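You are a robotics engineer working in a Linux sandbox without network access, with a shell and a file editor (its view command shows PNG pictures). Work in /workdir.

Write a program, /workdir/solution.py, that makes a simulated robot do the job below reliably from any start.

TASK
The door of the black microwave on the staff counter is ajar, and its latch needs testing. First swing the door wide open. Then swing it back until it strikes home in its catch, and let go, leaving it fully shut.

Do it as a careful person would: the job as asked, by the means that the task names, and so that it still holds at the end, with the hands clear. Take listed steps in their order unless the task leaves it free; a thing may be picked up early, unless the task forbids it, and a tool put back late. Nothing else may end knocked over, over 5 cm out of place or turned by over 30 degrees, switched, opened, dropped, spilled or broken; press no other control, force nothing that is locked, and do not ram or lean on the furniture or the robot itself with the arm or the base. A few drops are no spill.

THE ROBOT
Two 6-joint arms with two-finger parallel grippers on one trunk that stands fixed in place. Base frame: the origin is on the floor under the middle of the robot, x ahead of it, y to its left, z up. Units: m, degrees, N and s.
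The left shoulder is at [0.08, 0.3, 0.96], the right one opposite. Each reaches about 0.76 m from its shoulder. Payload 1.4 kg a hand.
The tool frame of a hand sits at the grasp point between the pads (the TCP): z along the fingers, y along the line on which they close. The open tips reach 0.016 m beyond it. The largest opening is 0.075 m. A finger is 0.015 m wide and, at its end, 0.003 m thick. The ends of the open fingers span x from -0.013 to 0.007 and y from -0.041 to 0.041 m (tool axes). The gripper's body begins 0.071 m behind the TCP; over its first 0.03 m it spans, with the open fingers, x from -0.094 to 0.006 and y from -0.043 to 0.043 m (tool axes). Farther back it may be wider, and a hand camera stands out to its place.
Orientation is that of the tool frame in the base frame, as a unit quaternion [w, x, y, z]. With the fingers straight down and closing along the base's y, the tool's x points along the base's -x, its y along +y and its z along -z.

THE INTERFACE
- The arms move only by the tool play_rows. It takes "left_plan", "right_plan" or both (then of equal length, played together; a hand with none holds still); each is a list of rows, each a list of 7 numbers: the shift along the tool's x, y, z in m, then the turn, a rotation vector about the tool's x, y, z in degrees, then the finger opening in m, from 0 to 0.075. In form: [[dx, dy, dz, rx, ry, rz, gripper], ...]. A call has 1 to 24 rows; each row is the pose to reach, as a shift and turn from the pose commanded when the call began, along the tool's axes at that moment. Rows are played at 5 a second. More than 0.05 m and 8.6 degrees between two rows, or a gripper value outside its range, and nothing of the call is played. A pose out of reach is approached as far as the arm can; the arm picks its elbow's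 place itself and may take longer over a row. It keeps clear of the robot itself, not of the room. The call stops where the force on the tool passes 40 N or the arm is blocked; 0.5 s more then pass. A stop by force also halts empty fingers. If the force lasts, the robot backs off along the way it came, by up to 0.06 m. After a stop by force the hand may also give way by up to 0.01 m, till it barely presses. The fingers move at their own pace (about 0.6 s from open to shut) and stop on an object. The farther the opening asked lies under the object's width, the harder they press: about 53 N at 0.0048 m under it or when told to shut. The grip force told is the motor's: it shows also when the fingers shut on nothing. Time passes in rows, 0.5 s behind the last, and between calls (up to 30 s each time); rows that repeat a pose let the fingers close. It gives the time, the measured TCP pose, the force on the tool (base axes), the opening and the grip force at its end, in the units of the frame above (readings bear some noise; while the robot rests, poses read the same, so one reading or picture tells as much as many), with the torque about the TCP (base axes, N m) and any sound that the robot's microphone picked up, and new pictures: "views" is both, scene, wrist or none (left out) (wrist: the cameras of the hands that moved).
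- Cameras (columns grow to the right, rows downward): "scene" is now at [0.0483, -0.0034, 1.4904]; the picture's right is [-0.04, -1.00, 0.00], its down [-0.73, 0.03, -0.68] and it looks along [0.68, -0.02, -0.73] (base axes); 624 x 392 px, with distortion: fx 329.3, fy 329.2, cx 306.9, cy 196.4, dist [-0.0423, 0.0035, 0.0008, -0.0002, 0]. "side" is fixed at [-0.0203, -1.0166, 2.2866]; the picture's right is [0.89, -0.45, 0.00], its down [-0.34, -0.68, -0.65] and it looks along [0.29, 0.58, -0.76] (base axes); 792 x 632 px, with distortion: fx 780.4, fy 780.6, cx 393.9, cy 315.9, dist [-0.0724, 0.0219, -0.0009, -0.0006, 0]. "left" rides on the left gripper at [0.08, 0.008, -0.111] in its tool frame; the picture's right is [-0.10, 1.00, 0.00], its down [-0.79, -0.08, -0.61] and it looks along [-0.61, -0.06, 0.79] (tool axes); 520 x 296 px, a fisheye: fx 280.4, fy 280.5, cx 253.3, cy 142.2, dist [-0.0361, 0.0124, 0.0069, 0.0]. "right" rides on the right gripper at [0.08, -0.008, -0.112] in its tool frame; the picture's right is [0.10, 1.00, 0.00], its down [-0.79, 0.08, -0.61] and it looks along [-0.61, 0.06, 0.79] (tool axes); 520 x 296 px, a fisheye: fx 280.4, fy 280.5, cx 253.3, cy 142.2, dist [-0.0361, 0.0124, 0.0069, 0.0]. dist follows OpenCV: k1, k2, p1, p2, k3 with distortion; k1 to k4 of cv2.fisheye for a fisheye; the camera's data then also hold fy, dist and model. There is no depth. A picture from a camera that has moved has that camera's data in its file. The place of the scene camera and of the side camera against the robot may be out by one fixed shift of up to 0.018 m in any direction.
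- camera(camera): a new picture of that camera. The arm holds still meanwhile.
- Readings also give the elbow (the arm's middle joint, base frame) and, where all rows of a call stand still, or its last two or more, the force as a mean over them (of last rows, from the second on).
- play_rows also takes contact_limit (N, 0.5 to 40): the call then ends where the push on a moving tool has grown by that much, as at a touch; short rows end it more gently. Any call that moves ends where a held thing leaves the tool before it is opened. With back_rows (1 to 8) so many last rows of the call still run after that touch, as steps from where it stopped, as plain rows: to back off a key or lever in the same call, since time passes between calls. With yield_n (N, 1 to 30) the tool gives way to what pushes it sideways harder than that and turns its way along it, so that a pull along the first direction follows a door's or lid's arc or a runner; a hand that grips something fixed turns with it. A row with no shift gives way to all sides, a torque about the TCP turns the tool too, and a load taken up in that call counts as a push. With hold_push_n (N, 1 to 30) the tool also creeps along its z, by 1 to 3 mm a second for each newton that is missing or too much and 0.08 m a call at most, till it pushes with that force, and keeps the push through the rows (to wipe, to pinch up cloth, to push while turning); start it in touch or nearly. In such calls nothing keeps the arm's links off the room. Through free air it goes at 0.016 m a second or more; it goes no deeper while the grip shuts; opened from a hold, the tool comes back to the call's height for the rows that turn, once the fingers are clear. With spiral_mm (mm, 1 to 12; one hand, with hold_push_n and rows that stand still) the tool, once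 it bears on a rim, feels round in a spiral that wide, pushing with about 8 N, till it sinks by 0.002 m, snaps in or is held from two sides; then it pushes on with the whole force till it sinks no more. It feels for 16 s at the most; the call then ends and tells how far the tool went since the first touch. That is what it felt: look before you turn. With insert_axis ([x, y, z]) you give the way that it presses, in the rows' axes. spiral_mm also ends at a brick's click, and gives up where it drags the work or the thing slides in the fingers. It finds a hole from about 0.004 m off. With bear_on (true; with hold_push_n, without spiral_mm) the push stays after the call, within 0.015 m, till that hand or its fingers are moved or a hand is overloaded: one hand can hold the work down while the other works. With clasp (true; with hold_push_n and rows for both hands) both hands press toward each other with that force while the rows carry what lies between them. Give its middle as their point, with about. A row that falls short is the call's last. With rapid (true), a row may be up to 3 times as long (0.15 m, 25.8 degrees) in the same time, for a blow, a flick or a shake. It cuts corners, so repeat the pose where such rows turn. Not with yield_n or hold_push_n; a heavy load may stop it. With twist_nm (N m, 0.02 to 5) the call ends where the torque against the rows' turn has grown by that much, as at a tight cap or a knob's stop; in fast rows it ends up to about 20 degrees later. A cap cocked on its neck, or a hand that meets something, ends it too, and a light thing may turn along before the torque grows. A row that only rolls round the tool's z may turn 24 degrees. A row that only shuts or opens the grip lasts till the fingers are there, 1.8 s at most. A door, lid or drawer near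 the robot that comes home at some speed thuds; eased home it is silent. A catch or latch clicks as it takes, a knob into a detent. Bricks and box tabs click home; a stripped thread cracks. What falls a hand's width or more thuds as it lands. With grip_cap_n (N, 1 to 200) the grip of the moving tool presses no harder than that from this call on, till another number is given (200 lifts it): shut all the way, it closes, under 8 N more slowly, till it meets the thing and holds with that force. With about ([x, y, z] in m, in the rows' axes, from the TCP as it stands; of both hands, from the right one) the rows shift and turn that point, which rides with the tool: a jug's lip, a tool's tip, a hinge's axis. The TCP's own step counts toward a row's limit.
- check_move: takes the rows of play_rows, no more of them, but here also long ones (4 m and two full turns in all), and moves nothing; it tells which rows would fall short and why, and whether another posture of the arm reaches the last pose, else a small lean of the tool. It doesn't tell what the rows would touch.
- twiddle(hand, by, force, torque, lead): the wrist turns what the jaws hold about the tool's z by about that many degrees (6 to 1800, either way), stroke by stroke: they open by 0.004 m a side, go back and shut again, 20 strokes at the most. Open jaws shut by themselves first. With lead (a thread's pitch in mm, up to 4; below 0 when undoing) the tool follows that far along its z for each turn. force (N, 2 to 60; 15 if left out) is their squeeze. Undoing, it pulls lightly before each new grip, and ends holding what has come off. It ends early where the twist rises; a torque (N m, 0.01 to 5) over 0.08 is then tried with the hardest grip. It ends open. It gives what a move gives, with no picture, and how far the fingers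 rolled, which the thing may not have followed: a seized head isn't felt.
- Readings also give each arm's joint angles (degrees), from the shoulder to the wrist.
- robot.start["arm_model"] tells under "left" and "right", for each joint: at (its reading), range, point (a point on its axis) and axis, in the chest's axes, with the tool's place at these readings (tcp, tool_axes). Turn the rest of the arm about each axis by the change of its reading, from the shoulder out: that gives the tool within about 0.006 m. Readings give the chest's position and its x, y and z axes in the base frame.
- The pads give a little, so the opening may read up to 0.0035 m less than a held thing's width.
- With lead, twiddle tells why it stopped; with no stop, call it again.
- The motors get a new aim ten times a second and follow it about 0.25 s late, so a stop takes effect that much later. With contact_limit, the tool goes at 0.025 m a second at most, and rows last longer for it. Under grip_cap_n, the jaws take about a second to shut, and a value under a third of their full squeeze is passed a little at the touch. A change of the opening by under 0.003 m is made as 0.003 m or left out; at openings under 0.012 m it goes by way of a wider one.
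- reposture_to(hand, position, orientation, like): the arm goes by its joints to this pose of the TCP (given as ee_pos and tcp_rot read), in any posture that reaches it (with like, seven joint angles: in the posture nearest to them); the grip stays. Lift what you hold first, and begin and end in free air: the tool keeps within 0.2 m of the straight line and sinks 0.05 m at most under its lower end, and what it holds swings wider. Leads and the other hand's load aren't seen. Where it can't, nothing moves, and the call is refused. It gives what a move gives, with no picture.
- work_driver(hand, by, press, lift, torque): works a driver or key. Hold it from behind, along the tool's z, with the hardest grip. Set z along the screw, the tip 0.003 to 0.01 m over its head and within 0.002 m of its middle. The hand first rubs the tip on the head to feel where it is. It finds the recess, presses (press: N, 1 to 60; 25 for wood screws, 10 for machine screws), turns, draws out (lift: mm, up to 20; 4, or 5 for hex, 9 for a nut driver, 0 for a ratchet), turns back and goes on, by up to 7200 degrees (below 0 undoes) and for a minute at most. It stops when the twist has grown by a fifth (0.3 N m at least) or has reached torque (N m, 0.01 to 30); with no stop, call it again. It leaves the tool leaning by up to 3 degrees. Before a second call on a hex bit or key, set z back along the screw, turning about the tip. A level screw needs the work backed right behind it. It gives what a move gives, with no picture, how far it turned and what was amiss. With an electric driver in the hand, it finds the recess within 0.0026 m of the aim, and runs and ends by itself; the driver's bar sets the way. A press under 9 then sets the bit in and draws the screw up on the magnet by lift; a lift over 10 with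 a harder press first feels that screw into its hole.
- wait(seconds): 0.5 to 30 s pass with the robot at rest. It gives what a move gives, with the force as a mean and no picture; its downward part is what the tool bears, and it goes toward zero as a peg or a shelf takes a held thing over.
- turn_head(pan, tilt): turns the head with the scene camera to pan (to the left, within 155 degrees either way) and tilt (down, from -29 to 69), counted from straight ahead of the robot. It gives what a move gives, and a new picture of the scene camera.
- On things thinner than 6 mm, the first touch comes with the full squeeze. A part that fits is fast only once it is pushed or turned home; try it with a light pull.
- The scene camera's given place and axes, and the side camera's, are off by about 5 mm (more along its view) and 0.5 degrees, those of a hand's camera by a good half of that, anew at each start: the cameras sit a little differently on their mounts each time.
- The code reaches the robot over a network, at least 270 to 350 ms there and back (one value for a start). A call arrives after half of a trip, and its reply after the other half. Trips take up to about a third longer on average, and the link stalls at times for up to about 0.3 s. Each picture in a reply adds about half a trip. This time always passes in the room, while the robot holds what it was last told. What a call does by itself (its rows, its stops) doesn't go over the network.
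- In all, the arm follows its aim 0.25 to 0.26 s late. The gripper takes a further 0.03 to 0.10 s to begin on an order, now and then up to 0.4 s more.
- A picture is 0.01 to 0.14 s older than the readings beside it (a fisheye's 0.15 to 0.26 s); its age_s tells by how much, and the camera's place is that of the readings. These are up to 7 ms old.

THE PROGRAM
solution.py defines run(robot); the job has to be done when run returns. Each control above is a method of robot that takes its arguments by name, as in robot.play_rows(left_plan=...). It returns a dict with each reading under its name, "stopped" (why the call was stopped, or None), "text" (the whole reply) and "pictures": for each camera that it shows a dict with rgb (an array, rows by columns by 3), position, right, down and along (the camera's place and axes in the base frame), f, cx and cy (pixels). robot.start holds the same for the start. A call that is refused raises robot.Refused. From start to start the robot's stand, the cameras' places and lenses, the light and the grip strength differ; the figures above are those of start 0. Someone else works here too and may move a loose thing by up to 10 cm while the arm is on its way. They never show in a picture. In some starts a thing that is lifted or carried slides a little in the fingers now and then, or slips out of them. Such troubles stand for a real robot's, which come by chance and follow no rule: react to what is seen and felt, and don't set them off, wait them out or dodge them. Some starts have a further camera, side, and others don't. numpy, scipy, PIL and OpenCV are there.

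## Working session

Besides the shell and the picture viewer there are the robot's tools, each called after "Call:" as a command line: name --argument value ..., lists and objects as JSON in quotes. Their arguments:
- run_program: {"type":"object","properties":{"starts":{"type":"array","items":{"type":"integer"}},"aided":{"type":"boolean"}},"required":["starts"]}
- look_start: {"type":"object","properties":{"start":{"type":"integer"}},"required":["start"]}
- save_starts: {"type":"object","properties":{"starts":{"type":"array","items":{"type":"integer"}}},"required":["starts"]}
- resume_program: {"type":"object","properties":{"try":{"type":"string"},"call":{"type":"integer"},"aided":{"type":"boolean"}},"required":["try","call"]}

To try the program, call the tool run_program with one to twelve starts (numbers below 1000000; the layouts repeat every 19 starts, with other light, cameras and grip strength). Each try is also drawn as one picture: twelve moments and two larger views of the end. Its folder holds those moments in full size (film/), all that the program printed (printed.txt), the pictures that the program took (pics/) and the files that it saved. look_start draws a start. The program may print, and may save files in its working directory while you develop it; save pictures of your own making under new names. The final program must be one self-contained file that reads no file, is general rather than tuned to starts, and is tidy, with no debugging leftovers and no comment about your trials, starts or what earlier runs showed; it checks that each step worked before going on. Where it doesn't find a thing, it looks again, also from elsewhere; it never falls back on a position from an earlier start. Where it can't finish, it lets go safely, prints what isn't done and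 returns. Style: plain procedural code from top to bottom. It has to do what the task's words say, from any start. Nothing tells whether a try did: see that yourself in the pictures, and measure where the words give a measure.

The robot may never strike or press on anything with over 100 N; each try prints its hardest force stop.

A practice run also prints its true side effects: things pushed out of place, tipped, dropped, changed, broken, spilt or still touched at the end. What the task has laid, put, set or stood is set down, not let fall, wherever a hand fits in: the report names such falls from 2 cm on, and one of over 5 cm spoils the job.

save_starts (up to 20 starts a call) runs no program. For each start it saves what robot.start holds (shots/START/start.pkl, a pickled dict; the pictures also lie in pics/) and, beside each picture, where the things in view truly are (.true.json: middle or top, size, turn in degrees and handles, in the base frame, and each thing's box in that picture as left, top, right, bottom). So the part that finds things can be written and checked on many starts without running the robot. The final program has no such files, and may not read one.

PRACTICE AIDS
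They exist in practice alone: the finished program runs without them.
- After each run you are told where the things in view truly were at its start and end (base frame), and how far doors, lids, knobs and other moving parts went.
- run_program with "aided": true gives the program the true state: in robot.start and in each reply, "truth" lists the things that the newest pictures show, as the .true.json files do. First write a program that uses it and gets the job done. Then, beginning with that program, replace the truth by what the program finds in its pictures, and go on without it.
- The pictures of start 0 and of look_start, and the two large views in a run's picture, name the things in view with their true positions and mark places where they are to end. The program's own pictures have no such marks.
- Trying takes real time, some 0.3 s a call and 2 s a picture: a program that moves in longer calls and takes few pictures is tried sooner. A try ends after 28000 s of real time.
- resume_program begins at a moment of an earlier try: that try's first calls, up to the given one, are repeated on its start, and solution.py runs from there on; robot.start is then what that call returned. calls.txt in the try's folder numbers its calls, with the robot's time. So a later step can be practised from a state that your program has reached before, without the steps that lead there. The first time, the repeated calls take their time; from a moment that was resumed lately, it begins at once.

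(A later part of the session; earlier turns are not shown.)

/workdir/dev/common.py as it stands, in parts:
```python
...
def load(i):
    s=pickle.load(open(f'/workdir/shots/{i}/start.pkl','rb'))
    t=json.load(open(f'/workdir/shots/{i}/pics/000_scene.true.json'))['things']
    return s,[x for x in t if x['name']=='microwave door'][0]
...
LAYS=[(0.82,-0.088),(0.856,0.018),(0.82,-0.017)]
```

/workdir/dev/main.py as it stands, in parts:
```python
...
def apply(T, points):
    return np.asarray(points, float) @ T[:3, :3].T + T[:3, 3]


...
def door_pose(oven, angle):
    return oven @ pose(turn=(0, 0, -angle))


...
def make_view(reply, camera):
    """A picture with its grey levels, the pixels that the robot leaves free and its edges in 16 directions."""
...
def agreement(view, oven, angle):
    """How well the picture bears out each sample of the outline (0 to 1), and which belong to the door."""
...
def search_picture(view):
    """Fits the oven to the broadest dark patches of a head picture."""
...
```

```bash
cd /workdir/dev; ls; wc -l main.py wrap.py; cat main.py
```

```text
bundle.py
common.py
exp2.py
exp3.py
exp4.py
kin.py
main.py
t_head.py
t_reach.py
t_wrist0.py
tri.py
vision.py
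wrap.py
  552 main.py
   48 wrap.py
  600 total
"""Swings a microwave's door wide open by its handle, then back until it strikes home in its catch.

A box model of the oven is fitted to the edges in the head camera's picture, which gives the oven's
place and the door's angle. The same fit in a wrist camera's picture tells where that hand truly is.
The hand grips the bar and follows its arc; where it runs out of reach, the other hand takes over.
Lengths are in metres, angles in degrees, and poses are 4 x 4 matrices in the base frame.
"""
import itertools

import cv2
import numpy as np
from scipy.spatial.transform import Rotation

# The oven's frame: origin at the foot of the hinge, x along the front toward the dials, y inward, z up.
# Each part is a box: low corner, high corner, whether it swings with the door, and its tone in a picture.
DARK, LIGHT, MIXED = -1, 1, 0
DOOR = ((0.0010, 0.0005, 0.000), (0.3425, 0.0265, 0.2495), True, DARK)
PANEL = ((0.3465, 0.0005, 0.000), (0.4535, 0.0340, 0.2495), False, DARK)
MOUTH = ((0.0200, 0.0335, 0.004), (0.3465, 0.0350, 0.2375), False, LIGHT)
CASE = ((0.0010, 0.0340, -0.008), (0.4535, 0.3545, 0.2505), False, DARK)
HANDLE = ((0.3090, -0.0470, 0.035), (0.3250, -0.0300, 0.2070), True, MIXED)
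BAR = (0.317, -0.0385, 0.113)  # the point of the handle's bar that is gripped

WIDE, WIDE_ENOUGH = 96.0, 92.0  # door angles, short of the hinge's stop
RUN_UP = 15.0                   # door angle from which the door is struck home
SHUT = 1.5                      # the most that a shut door measures in a picture
STRIKE_STEP = 5.5               # door angle per row of the strike
GRIP_DEPTH = 0.008              # how far the TCP goes past the bar
GRIP_FORCE = 25                 # N: firm, yet the round bar can turn between the pads
OPENING = 0.04
STAND_OFF = 0.15
SHOULDERS = {"left": np.array([0.06, 0.3, 0.96]), "right": np.array([0.06, -0.3, 0.96])}


# ---------------------------------------------------------------- geometry

def pose(position=(0, 0, 0), turn=(0, 0, 0)):
    """A pose from a position and a rotation vector."""
    T = np.eye(4)
    T[:3, :3] = Rotation.from_rotvec(np.array(turn, float), degrees=True).as_matrix()
    T[:3, 3] = position
    return T


def turn_of(T):
    return Rotation.from_matrix(T[:3, :3]).as_rotvec(degrees=True)


def apply(T, points):
    return np.asarray(points, float) @ T[:3, :3].T + T[:3, 3]


def unit(v):
    return v / (np.linalg.norm(v, axis=-1, keepdims=True) + 1e-12)


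def bearing(v):
    return np.degrees(np.arctan2(v[1], v[0]))


def tool_pose(reply, hand):
    w, x, y, z = reply[hand + "_tcp_rot"]
    return pose(reply[hand + "_ee_pos"], Rotation.from_quat([x, y, z, w]).as_rotvec(degrees=True))


def door_pose(oven, angle):
    return oven @ pose(turn=(0, 0, -angle))


def grip_pose(oven, angle):
    """The tool holding the bar with level fingers, which point more along the door the wider it stands."""
    slant = np.clip(angle + 10, 35, 82)
    return door_pose(oven, angle) @ pose(BAR, (0, 0, 90 + slant)) @ pose(turn=(0, 90, 0)) @ pose((0, 0, GRIP_DEPTH))


def backed(grip, distance):
    """The tool drawn back from a grip, curving round the door's free edge and still pointing at the bar."""
    return grip @ pose((0, 0, -GRIP_DEPTH), (-130 * distance, 0, 0)) @ pose((0, 0, GRIP_DEPTH - distance))


def between(a, b, step):
    """Poses on the straight way from a to b, at most step and 6 degrees apart."""
    shift, turn = b[:3, 3] - a[:3, 3], turn_of(np.linalg.inv(a) @ b)
    n = int(max(np.linalg.norm(shift) / step, np.linalg.norm(turn) / 6)) + 1
    return [pose(shift * k / n) @ a @ pose(turn=turn * k / n) for k in range(1, n + 1)]


def spare_reach(hand, T):
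    """How far a level tool pose lies inside the arm's stretch and the wrist's sideways range."""
    wrist = apply(T, (-0.043, 0, -0.167)) - SHOULDERS[hand]
    sideways = abs((bearing(T[:3, 2]) - bearing(wrist) + 180) % 360 - 180)
    stretch = np.hypot(np.linalg.norm(wrist[:2]) - 0.094, wrist[2])
    return min(0.516 - stretch, 0.167 * np.radians(88 - sideways))


# ---------------------------------------------------------------- fitting the oven to a picture

def project(view, points):
    """The pixels at which points show; those behind the camera land outside the picture."""
    rel = np.asarray(points, float) - view["position"]
    x, y, z = rel @ view["right"], rel @ view["down"], rel @ view["along"]
    k = view["dist"]
    r = np.hypot(x, y) + 1e-12
    off = np.arctan2(r, z)
    if view["model"] == "fisheye":
        s = off * (1 + k[0] * off ** 2 + k[1] * off ** 4 + k[2] * off ** 6 + k[3] * off ** 8) / r
        a, b = x * s, y * s
    else:
        x, y = np.array([x, y]) * np.tan(np.minimum(off, 1.15)) / r
        r2 = x * x + y * y
        s = 1 + k[0] * r2 + k[1] * r2 ** 2 + k[4] * r2 ** 3
        a = x * s + 2 * k[2] * x * y + k[3] * (r2 + 2 * x * x)
        b = y * s + 2 * k[3] * x * y + k[2] * (r2 + 2 * y * y)
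    return np.stack([view["cx"] + view["f"] * a, view["cy"] + view["fy"] * b], -1)


def arm_balls(reply, hand, own_camera):
    """Balls (x, y, z, radius) that cover an arm, or only its gripper for that hand's own camera."""
    T = tool_pose(reply, hand)
    half = reply[hand + "_finger_gap"] / 2

    def ball(x, y, z, radius):
        return [*apply(T, (x, y, z)), radius]

    if own_camera:
        links = [(ball(0, s * (half + 0.002), 0.016, 0.006), ball(-0.02, s * (half + 0.015), -0.055, 0.022))
                 for s in (-1, 1)]
        links.append((ball(-0.02, -0.05, -0.075, 0.028), ball(-0.02, 0.05, -0.075, 0.028)))
    else:
        elbow = [*reply[hand + "_elbow"], 0.075]
        wrist, palm = ball(-0.043, 0, -0.21, 0.08), ball(-0.04, 0, -0.09, 0.08)
        links = [([*SHOULDERS[hand], 0.06], elbow), (elbow, wrist), (wrist, palm),
                 (palm, ball(0, 0, 0, 0.02 + half)), (palm, ball(0.08, 0, -0.11, 0.035))]
    return np.vstack([np.linspace(a, b, 12) for a, b in links])


def make_view(reply, camera):
    """A picture with its grey levels, the pixels that the robot leaves free and its edges in 16 directions."""
    view = dict(reply["pictures"][camera])
    grey = cv2.GaussianBlur(np.asarray(view["rgb"], np.float32).mean(2), (0, 0), 0.8)
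    grey /= np.percentile(grey, 90) + 1
    free = np.ones(grey.shape, np.float32)
    ring = np.radians(np.arange(0, 360, 30))[:, None]
    for hand in SHOULDERS:
        for *centre, radius in arm_balls(reply, hand, hand == camera):
            sight = np.subtract(centre, view["position"])
            if unit(sight) @ view["along"] > 0.3:
                a = unit(np.cross(sight, view["down"]))
                rim = centre + radius * (np.cos(ring) * a + np.sin(ring) * unit(np.cross(sight, a)))
                cv2.fillPoly(free, [project(view, rim).round().astype(np.int32)], 0)
    gy, gx = np.gradient(cv2.GaussianBlur(np.log(grey + 0.05), (0, 0), 1))
    strength = np.clip(np.hypot(gx, gy) / 0.08 - 0.25, 0, 1) * free * (cv2.erode(grey, np.ones((5, 5))) < 0.55)
    layers = [cv2.blur(strength * (np.cos(np.arctan2(gy, gx) - k * np.pi / 8) > 0.95), (3, 3)) for k in range(16)]
    layers = np.array([cv2.GaussianBlur(cv2.dilate(layer, np.ones((7, 7))), (0, 0), 2) for layer in layers])
    view.update(grey=grey, free=free, layers=np.pad((layers - layers.mean(0)) * free, ((0, 0), (1, 1), (1, 1))))
    return view


def edge_samples():
    """Points along the boxes' edges, each with its edge's direction and whether it swings with the door."""
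    samples = []
    for part in (DOOR, PANEL, MOUTH, CASE):
        low, high, swings, _ = part
        for a, b in itertools.combinations(np.array(list(itertools.product(*zip(low, high)))), 2):
            in_shadow = part is CASE and min(a[2], b[2]) < high[2]
            if np.count_nonzero(b - a) == 1 and not in_shadow:
                n = int(np.linalg.norm(b - a) / 0.008)
                samples += [[*(a + (b - a) * (i + 0.5) / n), *unit(b - a), swings] for i in range(n)]
    return np.array(samples)


EDGES = edge_samples()


def place_edges(edges, oven, angle):
    """The points and directions of edge samples in the base frame."""
    door, swings = door_pose(oven, angle), edges[:, 6:7] > 0
    return (np.where(swings, apply(door, edges[:, :3]), apply(oven, edges[:, :3])),
            np.where(swings, edges[:, 3:6] @ door[:3, :3].T, edges[:, 3:6] @ oven[:3, :3].T))


def tones(eye, points, oven, angle):
    """The tone that the model shows along the lines of sight through these points."""
    nearest = np.full(len(points), np.inf)
    seen = np.full(len(points), LIGHT)
    for low, high, swings, tone in (DOOR, PANEL, MOUTH, CASE, HANDLE):
        back = np.linalg.inv(door_pose(oven, angle) if swings else oven)
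        start = apply(back, eye)
        way = apply(back, points) - start + 1e-12
        t0, t1 = (low - start) / way, (high - start) / way
        enter, leave = np.minimum(t0, t1).max(1), np.maximum(t0, t1).min(1)
        hit = (enter < leave) & (enter > 0) & (enter < nearest)
        nearest[hit], seen[hit] = enter[hit], tone
    return seen


def sample(image, pixels):
    pixels = pixels.astype(np.float32)
    return cv2.remap(image, pixels[..., 0], pixels[..., 1], cv2.INTER_LINEAR)


def outline(view, oven, angle, whole=False):
    """The edge samples that should show as a step from dark to light, with their pixels and normals."""
    points, ways = place_edges(EDGES, oven, angle)
    sight = points - view["position"]
    across = unit(np.cross(sight, ways)) * np.linalg.norm(sight, axis=1, keepdims=True) / view["f"]
    beside = points + np.array([-2, -0.1, 0.1, 2])[:, None, None] * across
    seen = tones(view["position"], beside.reshape(-1, 3), oven, angle).reshape(4, -1)
    pixels = project(view, points)
    normals = unit(project(view, points + 0.001 * ways) - pixels) @ [[0, 1], [-1, 0]]
    normals *= (seen[3] * np.sign(np.sum(normals * (project(view, points + across) - pixels), 1)))[:, None]
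    keep = abs(seen[2] + seen[3] - seen[0] - seen[1]) == 4
    if not whole:
        keep &= sample(view["free"], pixels[None])[0] > 0.99
    return EDGES[keep], pixels[keep], normals[keep]


def find_steps(view, pixels, normals, reach):
    """For each pixel, the best step from dark to light within reach along its normal: offset and strength."""
    offsets = np.arange(-reach - 2, reach + 2.1, 0.5)
    lines = pixels[:, None] + offsets[:, None] * normals[:, None]
    grey, free = sample(view["grey"], lines), sample(view["free"], lines)
    dark, light, slope = grey[:, :-8], grey[:, 8:], grey[:, 5:-3] - grey[:, 3:-5]
    peak = (slope >= np.roll(slope, 1, 1)) & (slope >= np.roll(slope, -1, 1))
    peak[:, [0, -1]] = False
    strength = np.clip((light - dark) / (light + dark + 0.1) / 0.25, 0, 1) * np.clip((0.7 - dark) / 0.25, 0, 1)
    strength *= peak * (free[:, :-8] > 0.99) * (free[:, 8:] > 0.99)
    best = np.argmax(strength * np.exp(-0.5 * (offsets[4:-4] / reach) ** 2), 1)
    return offsets[4:-4][best], strength[np.arange(len(best)), best]


def agreement(view, oven, angle):
    """How well the picture bears out each sample of the outline (0 to 1), and which belong to the door."""
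    edges, pixels, normals = outline(view, oven, angle)
    if not len(edges):
        return np.zeros(1), np.ones(1, bool)
    offsets, strength = find_steps(view, pixels, normals, 2)
    return np.minimum(2 * strength, 1) * (abs(offsets) <= 1), edges[:, 6] > 0


def nudged(guess, change):
    """A guess's oven and door angle after a change: a shift, a turn about its centre and a swing."""
    centre = guess["centre"]
    return pose(centre + change[:3], change[3:6]) @ pose(-centre) @ guess["oven"], guess["angle"] + change[6]


def solve(view, guess, change, edges, normals, offsets, weights, reach):
    """The change, kept within the guess's spread, that best moves edge samples along their normals."""
    probes = np.diag([1e-4] * 3 + [0.01] * 4)
    pixels = np.array([project(view, place_edges(edges, *nudged(guess, change + d))[0]) for d in (0, *probes)])
    J = np.sum((pixels[1:] - pixels[0]) * normals, 2).T / probes.diagonal()
    prior = np.array(guess["spread"], float) ** -2
    step = np.zeros(7)
    for scale in (reach, reach / 2, reach / 4):
        w = weights / (1 + ((offsets - J @ step) / scale) ** 2) ** 2 / (2 * reach)
        step = np.linalg.solve(J.T * w @ J + np.diag(prior), J.T * w @ offsets - prior * change)
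    return change + step


def slide(view, guess):
    """Slides a guess's outline over the picture to where it lies best on edges: score and change."""
    edges, pixels, normals = outline(view, guess["oven"], guess["angle"], whole=True)
    shifts = np.array(list(itertools.product(range(-guess["slide"], guess["slide"] + 1, 4), repeat=2)))
    limits = np.add(view["grey"].shape[::-1], 1)
    cols, rows = np.clip(pixels.round().astype(int) + shifts[:, None] + 1, 0, limits).T
    ways = np.round(bearing(normals.T) / 22.5).astype(int) % 16
    scores = view["layers"][ways[:, None], rows, cols].sum(0)
    return scores.max(), solve(view, guess, np.zeros(7), edges, normals, normals @ shifts[scores.argmax()], 1, 100)


def settle(view, guess, change, reaches):
    """Draws the outline onto the picture's edges, looking less far each time: score and change."""
    for reach in reaches:
        edges, pixels, normals = outline(view, *nudged(guess, change))
        if len(edges):
            change = solve(view, guess, change, edges, normals, *find_steps(view, pixels, normals, reach), reach)
    return np.sum(agreement(view, *nudged(guess, change))[0] - 0.3), change


def best_fit(view, guesses, least_samples):
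    """The oven's pose and the door's angle that fit the picture best, or None if it doesn't bear them out."""
    fits = [(*slide(view, guess), guess) for guess in guesses]
    for kept, reaches in ((16, (12, 12, 10, 8, 6, 4, 3)), (4, (6, 4, 4, 3, 2, 2))):
        fits = sorted(fits, key=lambda fit: -fit[0])[:kept]
        fits = [(*settle(view, guess, change, reaches), guess) for _, change, guess in fits]
    _, change, guess = max(fits, key=lambda fit: fit[0])
    oven, angle = nudged(guess, change)
    agrees, of_door = agreement(view, oven, angle)
    if agrees.sum() < least_samples or agrees.mean() < 0.65 or agrees[of_door].sum() < max(12, of_door.sum() / 2):
        return None
    return oven, angle


# ---------------------------------------------------------------- looking

def look(job, camera):
    """A view from a camera, taken with the robot at rest."""
    job["reply"] = job["robot"].wait(seconds=0.5)
    return make_view({**job["reply"], "pictures": job["robot"].camera(camera=camera)["pictures"]}, camera)


def search_picture(view):
    """Fits the oven to the broadest dark patches of a head picture."""
    dark = cv2.medianBlur(np.uint8((view["grey"] < 0.42) & (view["free"] > 0)), 5)
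    breadth = cv2.distanceTransform(np.pad(dark, 1), cv2.DIST_L2, 3)[1:-1, 1:-1]
    guesses = []
    for _ in range(4):
        row, col = np.unravel_index(breadth.argmax(), breadth.shape)
        cv2.circle(breadth, (int(col), int(row)), 60, 0, -1)
        sight = unit(view["f"] * view["along"] + (col - view["cx"]) * view["right"] + (row - view["cy"]) * view["down"])
        for distance, slant, angle in itertools.product((0.7, 0.8, 0.9, 1.03), range(-48, 49, 12), (12, 28, 45, 80)):
            centre = view["position"] + distance * sight
            oven = pose(centre, (0, 0, bearing(sight) - 90 + slant)) @ pose((-0.23, -0.17, -0.25))
            guesses.append(dict(oven=oven, angle=angle, centre=centre, slide=60,
                                spread=(0.3, 0.3, 0.3, 0.5, 0.5, 20, 20)))
    return best_fit(view, guesses, 120)


def find_oven(job):
    """Finds the oven, looking about if need be, and leaves the head facing the door's sweep."""
    robot = job["robot"]
    for head in (None, (0, 40), (-25, 40), (25, 40), (0, 25), (-60, 40), (60, 40)):
        view = make_view(robot.turn_head(pan=head[0], tilt=head[1]), "scene") if head else look(job, "scene")
        found = search_picture(view)
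        if not found:
            continue
        oven, angle = found
        way = apply(oven, (0.2, -0.1, 0.1)) - view["position"]
        tilt = np.clip(bearing((np.linalg.norm(way[:2]), -way[2])), -29, 69)
        robot.turn_head(pan=float(bearing(way)), tilt=float(tilt))
        guess = dict(oven=oven, angle=angle, centre=oven[:3, 3], slide=12, spread=(0.03, 0.03, 0.03, 0.5, 0.5, 3, 3))
        found = best_fit(look(job, "scene"), [guess], 120)
        if found:
            job["oven"], job["angle"] = found
            return
    raise RuntimeError("the microwave was not found")


def see_door(job):
    """The door's angle in a new head picture, or None."""
    guesses = [dict(oven=job["oven"], angle=angle, centre=job["oven"][:3, 3], slide=0,
                    spread=(0.002, 0.002, 0.002, 0.2, 0.2, 0.2, 5)) for angle in range(0, 103, 2)]
    found = best_fit(look(job, "scene"), guesses, 60)
    return found[1] if found else None


def measure_door(job):
    """Measures the door's angle, with both hands off the door."""
    job["angle"] = see_door(job)
    if job["angle"] is None:
        find_oven(job)


def locate_hand(job, hand, roughly_known):
    """Finds from the wrist picture how the hand's reading differs from its true pose; True if it could."""
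    view = look(job, hand)
    read = tool_pose(job["reply"], hand)
    if roughly_known:
        fixes, reach, spread = [job["fix"][hand]], 16, (0.008, 0.008, 0.008, 1.5, 1.5, 1.5, 0.7)
    else:
        fixes = [pose((0, 0, depth), (0, 0, roll)) for depth in (-0.025, 0, 0.025) for roll in (-4, 0, 4)]
        reach, spread = 88, (0.02, 0.02, 0.02, 4, 4, 4, 0.7)
    guesses = [dict(oven=read @ fix @ np.linalg.inv(read) @ job["oven"], angle=job["angle"], centre=read[:3, 3],
                    slide=reach, spread=spread) for fix in fixes]
    found = best_fit(view, guesses, 40)
    if not found:
        return False
    fix = np.linalg.inv(read) @ found[0] @ np.linalg.inv(job["oven"]) @ read
    if np.linalg.norm(fix[:3, 3]) > 0.08 or np.linalg.norm(turn_of(fix)) > 13:
        return False
    job["fix"][hand], job["angle"] = fix, found[1]
    return True


# ---------------------------------------------------------------- moving

def play(job, hand, path, opening, **options):
    """Moves a hand through poses given as its readings would show them; False if it was stopped."""
    for first in range(0, len(path), 24):
        part = path[first:first + 24]
        steps = np.linalg.inv(job["aimed"][hand]) @ np.array(part)
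        rows = [[*step[:3, 3].tolist(), *turn_of(step).tolist(), opening] for step in steps]
        job["reply"] = job["robot"].play_rows(**{hand + "_plan": rows}, **options)
        if job["reply"]["stopped"]:
            job["aimed"][hand] = tool_pose(job["reply"], hand)
            return False
        job["aimed"][hand] = part[-1]
    return True


def travel(job, hand, goal):
    """Moves a hand straight through free air and leaves it commanded to exactly that pose."""
    if not play(job, hand, between(job["aimed"][hand], goal, 0.03), OPENING):
        return False
    x, y, z, w = Rotation.from_matrix(goal[:3, :3]).as_quat().tolist()
    job["reply"] = job["robot"].reposture_to(hand=hand, position=goal[:3, 3].tolist(), orientation=[w, x, y, z],
                                             like=list(job["reply"][hand + "_joint angles"]))
    return not job["reply"]["stopped"]


def aim_at(job, hand, angle, distance=0.0):
    """The reading at which the hand truly holds the bar of a door at this angle, or stands back from it."""
    return backed(grip_pose(job["oven"], angle), distance) @ job["fix"][hand]


def holds_bar(job):
    return 0.005 < job["reply"][job["hand"] + "_finger_gap"] < 0.017


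def let_go(job):
    """Takes the strain off the bar, opens the fingers, draws the hand out and puts it back to rest."""
    hand, job["hand"] = job["hand"], None
    if hand is None:
        return
    if job["at_bar"]:
        job["at_bar"] = False
        if job["reply"][hand + "_finger_gap"] < 0.017:
            play(job, hand, between(job["aimed"][hand], tool_pose(job["reply"], hand), 0.01), 0)
        play(job, hand, [job["aimed"][hand]] * 2, OPENING)
        grip = job["aimed"][hand] @ np.linalg.inv(job["fix"][hand])
        path = [backed(grip, d) @ job["fix"][hand] for d in np.linspace(0, STAND_OFF, 13)[1:]]
        if not play(job, hand, path, OPENING):
            raise RuntimeError("the hand could not be drawn away from the door")
    play(job, hand, between(job["aimed"][hand], job["rest"][hand], 0.03), OPENING)


def reach_for_bar(job, hand, viewpoint):
    """Brings the open fingers round the bar, guided by the wrist camera; True if they got there."""
    if not (travel(job, hand, aim_at(job, hand, job["angle"], STAND_OFF) @ viewpoint)
            and locate_hand(job, hand, False)):
        return False
    if not (play(job, hand, between(job["aimed"][hand], aim_at(job, hand, job["angle"], 0.06), 0.02), OPENING)
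            and locate_hand(job, hand, True)):
        return False
    job["at_bar"] = True
    if not play(job, hand, between(job["aimed"][hand], aim_at(job, hand, job["angle"]), 0.01), OPENING):
        return False
    locate_hand(job, hand, True)
    return play(job, hand, between(job["aimed"][hand], aim_at(job, hand, job["angle"]), 0.01), OPENING)


def take_handle(job, hand):
    """Grips the bar with this hand, after the other has let go; each new attempt looks from elsewhere."""
    for viewpoint in (pose(), pose((0, 0, -0.02), (0, 12, 0)), pose((-0.03, 0, 0), (0, 18, 0))):
        if job["hand"]:
            let_go(job)
            measure_door(job)
        job["hand"] = hand
        if reach_for_bar(job, hand, viewpoint):
            play(job, hand, [job["aimed"][hand]] * 2, 0, grip_cap_n=GRIP_FORCE)
            if holds_bar(job):
                job["planned"] = job["angle"]
                return
    raise RuntimeError("the handle could not be gripped")


def arc(job, goal, step):
    """Poses that carry the bar from the planned angle to the goal."""
    n = int(abs(goal - job["planned"]) / step) + 1
    return [aim_at(job, job["hand"], angle) for angle in np.linspace(job["planned"], goal, n + 1)[1:]]


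def follow_arc(job, goal):
    """Swings the held door in stretches, giving way along the door after each; False if stopped or slipped."""
    hand = job["hand"]
    for angle in np.linspace(job["planned"], goal, int(abs(goal - job["planned"]) / 18) + 2)[1:]:
        if not (play(job, hand, arc(job, angle, 2.5), 0) and holds_bar(job)):
            return False
        job["planned"] = angle
        along = door_pose(job["oven"], angle)[:3, 0]
        strain = (tool_pose(job["reply"], hand) - job["aimed"][hand])[:3, 3] @ along
        job["fix"][hand] = np.linalg.inv(grip_pose(job["oven"], angle)) @ pose(strain * along) @ job["aimed"][hand]
    return True


def farthest(job, hand, start, goal):
    """The door angle nearest to the goal to which this hand can carry the bar from start."""
    reached = start
    if hand == job["hand"] or spare_reach(hand, aim_at(job, hand, start, STAND_OFF)) > 0.005:
        for angle in np.linspace(start, goal, 60):
            if spare_reach(hand, aim_at(job, hand, angle)) < 0.008:
                break
            reached = angle
    return reached


# ---------------------------------------------------------------- the job

def swing_door(job, goal, least, most):
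    """Swings the door toward the goal until it is seen between the least and the most angle."""
    for _ in range(6):
        hand = min(SHOULDERS, key=lambda h: (abs(farthest(job, h, job["angle"], goal) - goal), h != job["hand"]))
        if hand != job["hand"]:
            take_handle(job, hand)
        if follow_arc(job, farthest(job, hand, job["planned"], goal + job["planned"] - job["angle"])):
            seen = see_door(job)
            job["angle"] = job["planned"] if seen is None else seen
        else:
            let_go(job)
            measure_door(job)
        if least <= job["angle"] <= most:
            return
    raise RuntimeError(f"the door could not be swung to {goal:.0f} degrees")


def strike_home(job):
    """Swings the door briskly into its catch and lets go; the catch must click and the door look shut."""
    hand = max(SHOULDERS, key=lambda h: spare_reach(h, aim_at(job, h, 0)))
    for follow_through in (2.2, 1.6, 3.0):
        if hand != job["hand"]:
            take_handle(job, hand)
        clicked = False
        if job["planned"] > RUN_UP - 5 or follow_arc(job, RUN_UP):
            path = arc(job, -follow_through, STRIKE_STEP)
            play(job, hand, path + path[-1:], 0)
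            clicked = "click" in job["reply"]["text"]
        let_go(job)
        measure_door(job)
        if clicked and job["angle"] < SHUT:
            return
    raise RuntimeError("the door does not stay shut" if clicked else "the catch was not heard to take")


def run(robot):
    aimed = {hand: tool_pose(robot.start, hand) for hand in SHOULDERS}
    job = dict(
        robot=robot,
        reply=robot.start,                              # the newest readings
        aimed=aimed,                                    # each hand's commanded pose
        rest={hand: pose((0, 0, 0.03)) @ aimed[hand] for hand in SHOULDERS},
        fix={hand: pose() for hand in SHOULDERS},       # a hand reads as its true pose @ fix
        hand=None,                                      # the hand that is away from its rest
        at_bar=False,                                   # whether its fingers are round the bar
        oven=None,
        angle=None,                                     # the door's angle as last seen
        planned=None,                                   # the door angle that the holding hand is aimed at
    )
    undone = "the door was not swung wide open, and it is not shut"
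    try:
        find_oven(job)
        swing_door(job, WIDE, WIDE_ENOUGH, 180)
        print(f"The door stands wide open at {job['angle']:.0f} degrees.")
        undone = "the door is not known to be shut in its catch"
        swing_door(job, RUN_UP, -180, RUN_UP + 4)
        strike_home(job)
        print("The door has clicked home and is shut; the hands are clear.")
    except (RuntimeError, robot.Refused) as trouble:
        print(f"Not done: {undone} ({trouble}).")
        try:
            let_go(job)
        except (RuntimeError, robot.Refused) as further:
            print(f"The hand is not back at rest ({further}).")
```

```bash
cd /workdir/dev; cat wrap.py; cat common.py; cat t_head.py; ls /workdir /workdir/*/ | head -80
```

```text
# ---- development logging ----
_run = run
def run(robot):
    import pickle, time
    log = [('start', {}, robot.start)]
    class Proxy:
        start = robot.start
        Refused = robot.Refused
        def __getattr__(self, name):
            def call(**kw):
                r = getattr(robot, name)(**kw)
                log.append((name, kw, r))
                h = kw.get('hand') or ('left' if 'left_plan' in kw else 'right' if 'right_plan' in kw else None)
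                d = [t['now'] for t in r.get('truth', []) if t['name'] == 'microwave door']
                extra = [l for l in r['text'].split('\n') if not l.startswith(('t:', 'left', 'right', 'chest', 'head'))]
                if h and h + '_ee_pos' in r:
                    print('#', len(log) - 1, name, h[0], r['t'], 'F', r[h + '_contact_force'], 'gap', r[h + '_finger_gap'], r[h + '_grip_force'], 'q', [round(q) for q in r[h + '_joint angles']], d, extra)
                else:
                    print('#', len(log) - 1, name, kw if name != 'check_move' else '', d, extra)
                return r
            return call
    try:
        _run(Proxy())
    finally:
        pickle.dump(log, open('log.pkl', 'wb'))
_best_fit = best_fit
def best_fit(view, guesses, least):
    found = _best_fit(view, guesses, least)
    if found:
        ok, d = agreement(view, *found)
        print('   fit angle %.2f n %d mean %.2f door %d %.2f' % (found[1], len(ok), ok.mean(), d.sum(), ok[d].mean()))
    else:
        print('   fit FAILED')
    return found
_locate_hand = locate_hand
def locate_hand(job, hand, known):
    ok = _locate_hand(job, hand, known)
    f = job['fix'][hand]; true = tool_pose(job['reply'], hand) @ np.linalg.inv(f)
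    print('   locate', ok, (f[:3, 3] * 1000).round(1), turn_of(f).round(1), 'bar', (apply(np.linalg.inv(true) @ door_pose(job['oven'], job['angle']), BAR) * 1000).round(1))
    return ok
_play = play
def play(job, hand, path, opening, **kw):
    ok = _play(job, hand, path, opening, **kw)
    D = np.linalg.inv(path[-1]) @ tool_pose(job['reply'], hand)
    print('      dev', (D[:3, 3] * 1000).round(1), turn_of(D).round(1), 'spare %.3f' % spare_reach(hand, path[-1]), 'planned', job['planned'] and round(job['planned'], 1))
    return ok
import pickle,json,numpy as np,cv2
from scipy.spatial.transform import Rotation as Rot
def load(i):
    s=pickle.load(open(f'/workdir/shots/{i}/start.pkl','rb'))
    t=json.load(open(f'/workdir/shots/{i}/pics/000_scene.true.json'))['things']
    return s,[x for x in t if x['name']=='microwave door'][0]
def loadpic(path):
    d=json.load(open(path.replace('.png','.json')))
    for k in('position','right','down','along','dist'): d[k]=np.array(d[k],float)
    d['rgb']=cv2.imread(path)[:,:,::-1].copy()
    return d
def proj(p,X):
    X=np.asarray(X,float)-p['position']
    x,y,z=X@p['right'],X@p['down'],X@p['along']
    k=p['dist']
    if p['model']=='fisheye':
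        r=np.hypot(x,y)+1e-12;t=np.arctan2(r,z)
        s=t*(1+k[0]*t**2+k[1]*t**4+k[2]*t**6+k[3]*t**8)/r
        a,b=x*s,y*s
    else:
        x,y=x/z,y/z;r2=x*x+y*y
        s=1+k[0]*r2+k[1]*r2**2+k[4]*r2**3
        a=x*s+2*k[2]*x*y+k[3]*(r2+2*x*x);b=y*s+k[2]*(r2+2*y*y)+2*k[3]*x*y
    return np.stack([p['cx']+p['f']*a,p['cy']+p['fy']*b],-1)
def ray(p,uv):
    K=np.array([[p['f'],0,p['cx']],[0,p['fy'],p['cy']],[0,0,1]])
    uv=np.array(uv,float).reshape(-1,1,2)
    n=(cv2.fisheye.undistortPoints(uv,K,p['dist']) if p['model']=='fisheye' else cv2.undistortPoints(uv,K,p['dist'])).reshape(-1,2)
    d=n[:,:1]*p['right']+n[:,1:]*p['down']+p['along']
    return d/np.linalg.norm(d,axis=1,keepdims=True)
LAYS=[(0.82,-0.088),(0.856,0.018),(0.82,-0.017)]
from common import load,LAYS
from vision import *
import time,sys
def draw(view,oven,angle,sc=2):
    im=cv2.resize(view['rgb'][:,:,::-1].copy(),None,fx=sc,fy=sc,interpolation=cv2.INTER_CUBIC)
    m=cv2.resize(view['free'],None,fx=sc,fy=sc)<.5
    im[m]=im[m]*.7+np.array([70,0,0])
    e,px,n=outline(view,oven,angle);ok,_=agreement(view,oven,angle)
    for q,o in zip(px,ok): cv2.circle(im,tuple(int(v) for v in (q+.5)*sc),1,(0,255,0) if o>.5 else (0,0,255),-1)
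    return im
if __name__=='__main__':
  ims=[]
  for i in (map(int,sys.argv[1:]) if sys.argv[1:] else range(19)):
    s,t=load(i);v=make_view(s,'scene');t0=time.time()
    oven,angle=search_oven(v);ok,d=agreement(v,oven,angle)
    e=Rotation.from_matrix(oven[:3,:3]).as_euler('zyx',degrees=True)
    h=apply(door_pose(oven,angle),(.317,-.0385,.119))
    print(i,((oven[:3,3]-[*t['pivot'][:2],.922])*1000).round(0),e.round(1),round(angle,1),'handle',((h-t['handles'][0])*1000).round(0),len(ok),ok.mean().round(2),ok[d].mean().round(2),round(time.time()-t0,1))
    ims.append(draw(v,oven,angle,1.5))
  while len(ims)<4: ims.append(ims[0]*0)
  cv2.imwrite('/tmp/a.png',np.vstack([np.hstack(ims[r*2:r*2+2]) for r in range(2)]))
/workdir:
dev
pics
runs
shots
solution.py
start0

/workdir/dev/:
bundle.py
common.py
exp2.py
exp3.py
exp4.py
kin.py
main.py
t_head.py
t_reach.py
t_wrist0.py
tri.py
vision.py
wrap.py

/workdir/pics/:

/workdir/runs/:
002_start2
003_start2
004_start2
005_start2
006_start2
007_start2

/workdir/shots/:
0
1
10
11
12
13
14
15
16
17
18
2
3
4
5
6
7
8
9

/workdir/start0/:
pics
```

```bash
cd /workdir/dev; cat > t_head2.py <<'EOF'
from common import load,LAYS
from main import *
import time,sys
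from multiprocessing import Pool
def one(i):
    s,t=load(i);v=make_view(s,'scene');t0=time.time()
    f=search_picture(v)
    if not f: return (i,'FAILED')
    oven,angle=f;ok,d=agreement(v,oven,angle)
    e=Rotation.from_matrix(oven[:3,:3]).as_euler('zyx',degrees=True)
    h=apply(door_pose(oven,angle),(.317,-.0385,.119))
    return (i,((oven[:3,3]-[*t['pivot'][:2],.922])*1000).round(0),e.round(1),round(angle,1),'handle',((h-t['handles'][0])*1000).round(0),len(ok),ok.mean().round(2),ok[d].mean().round(2),round(time.time()-t0,1))
if __name__=='__main__':
    for i in (map(int,sys.argv[1:]) if sys.argv[1:] else range(19)): print(*one(i))
EOF
python3 t_head2.py; cat main.py wrap.py > ../solution.py
```

```text
0 [-6. -1. -2.] [-1.343e+02  1.000e-01  1.000e-01] 25.1 handle [-5. -5. -2.] 303 0.97 0.99 8.6
1 [ 7. 13. -8.] [-134.2   -0.    -0.2] 25.1 handle [ 8.  9. -8.] 327 0.97 0.95 9.6
2 [-10.  -3.   2.] [-1.346e+02  1.000e-01 -1.000e-01] 24.8 handle [-9. -5.  3.] 283 0.97 0.96 9.5
3 [-16.   0.   7.] [-1.353e+02 -2.000e-01  1.000e-01] 25.1 handle [-17.   2.   6.] 311 0.96 0.99 9.5
4 [ 4. -7. -6.] [-1.352e+02  1.000e-01  2.000e-01] 25.0 handle [ 4. -7. -5.] 261 0.94 0.95 9.4
5 [10.  5. -1.] [-1.349e+02 -2.000e-01  1.000e-01] 25.0 handle [10.  5. -2.] 289 0.95 0.96 9.3
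6 [-7. -8.  3.] [-134.7   -0.3   -0.4] 25.2 handle [-7. -8.  2.] 301 0.96 0.96 8.9
7 [0. 8. 7.] [-1.346e+02 -1.000e-01  3.000e-01] 25.0 handle [1. 4. 6.] 297 0.96 0.93 8.9
8 [-2.  6.  3.] [-1.352e+02 -1.000e-01 -3.000e-01] 25.0 handle [-2.  8.  3.] 310 0.95 0.91 9.0
9 [ 8. -1.  5.] [-134.9   -0.2    0.5] 24.9 handle [ 8. -3.  4.] 292 0.95 0.97 9.2
10 [-1. -1. -3.] [-135.4   -0.    -0.2] 25.0 handle [-1.  2. -3.] 297 0.95 0.94 9.2
11 [-6.  8. -8.] [-135.2    0.2    0.4] 24.9 handle [-6.  9. -8.] 285 0.96 0.95 8.4
12 [13.  1.  0.] [-1.348e+02 -1.000e-01  4.000e-01] 25.0 handle [13.  0. -1.] 306 0.96 0.93 8.3
13 [-12.   3. -11.] [-135.2    0.3    0.4] 24.9 handle [-11.   4. -10.] 296 0.97 0.96 9.3
14 [-8. 14.  6.] [-134.9   -0.     0.2] 24.9 handle [-8. 14.  6.] 283 0.93 0.93 9.9
15 [-2.  6. -8.] [-135.2    0.    -0. ] 25.0 handle [-2.  8. -8.] 320 0.97 0.95 9.9
16 [ 3. -2. -5.] [-134.5    0.2   -0.2] 25.0 handle [ 3. -4. -4.] 297 0.95 0.96 10.0
17 [ 3.  6. -6.] [-134.9    0.2    0.2] 25.0 handle [ 3.  6. -5.] 312 0.96 0.94 9.9
18 [-3.  8. -0.] [-1.35e+02  0.00e+00 -1.00e-01] 25.1 handle [-3.  9.  0.] 320 0.97 0.95 10.3
```

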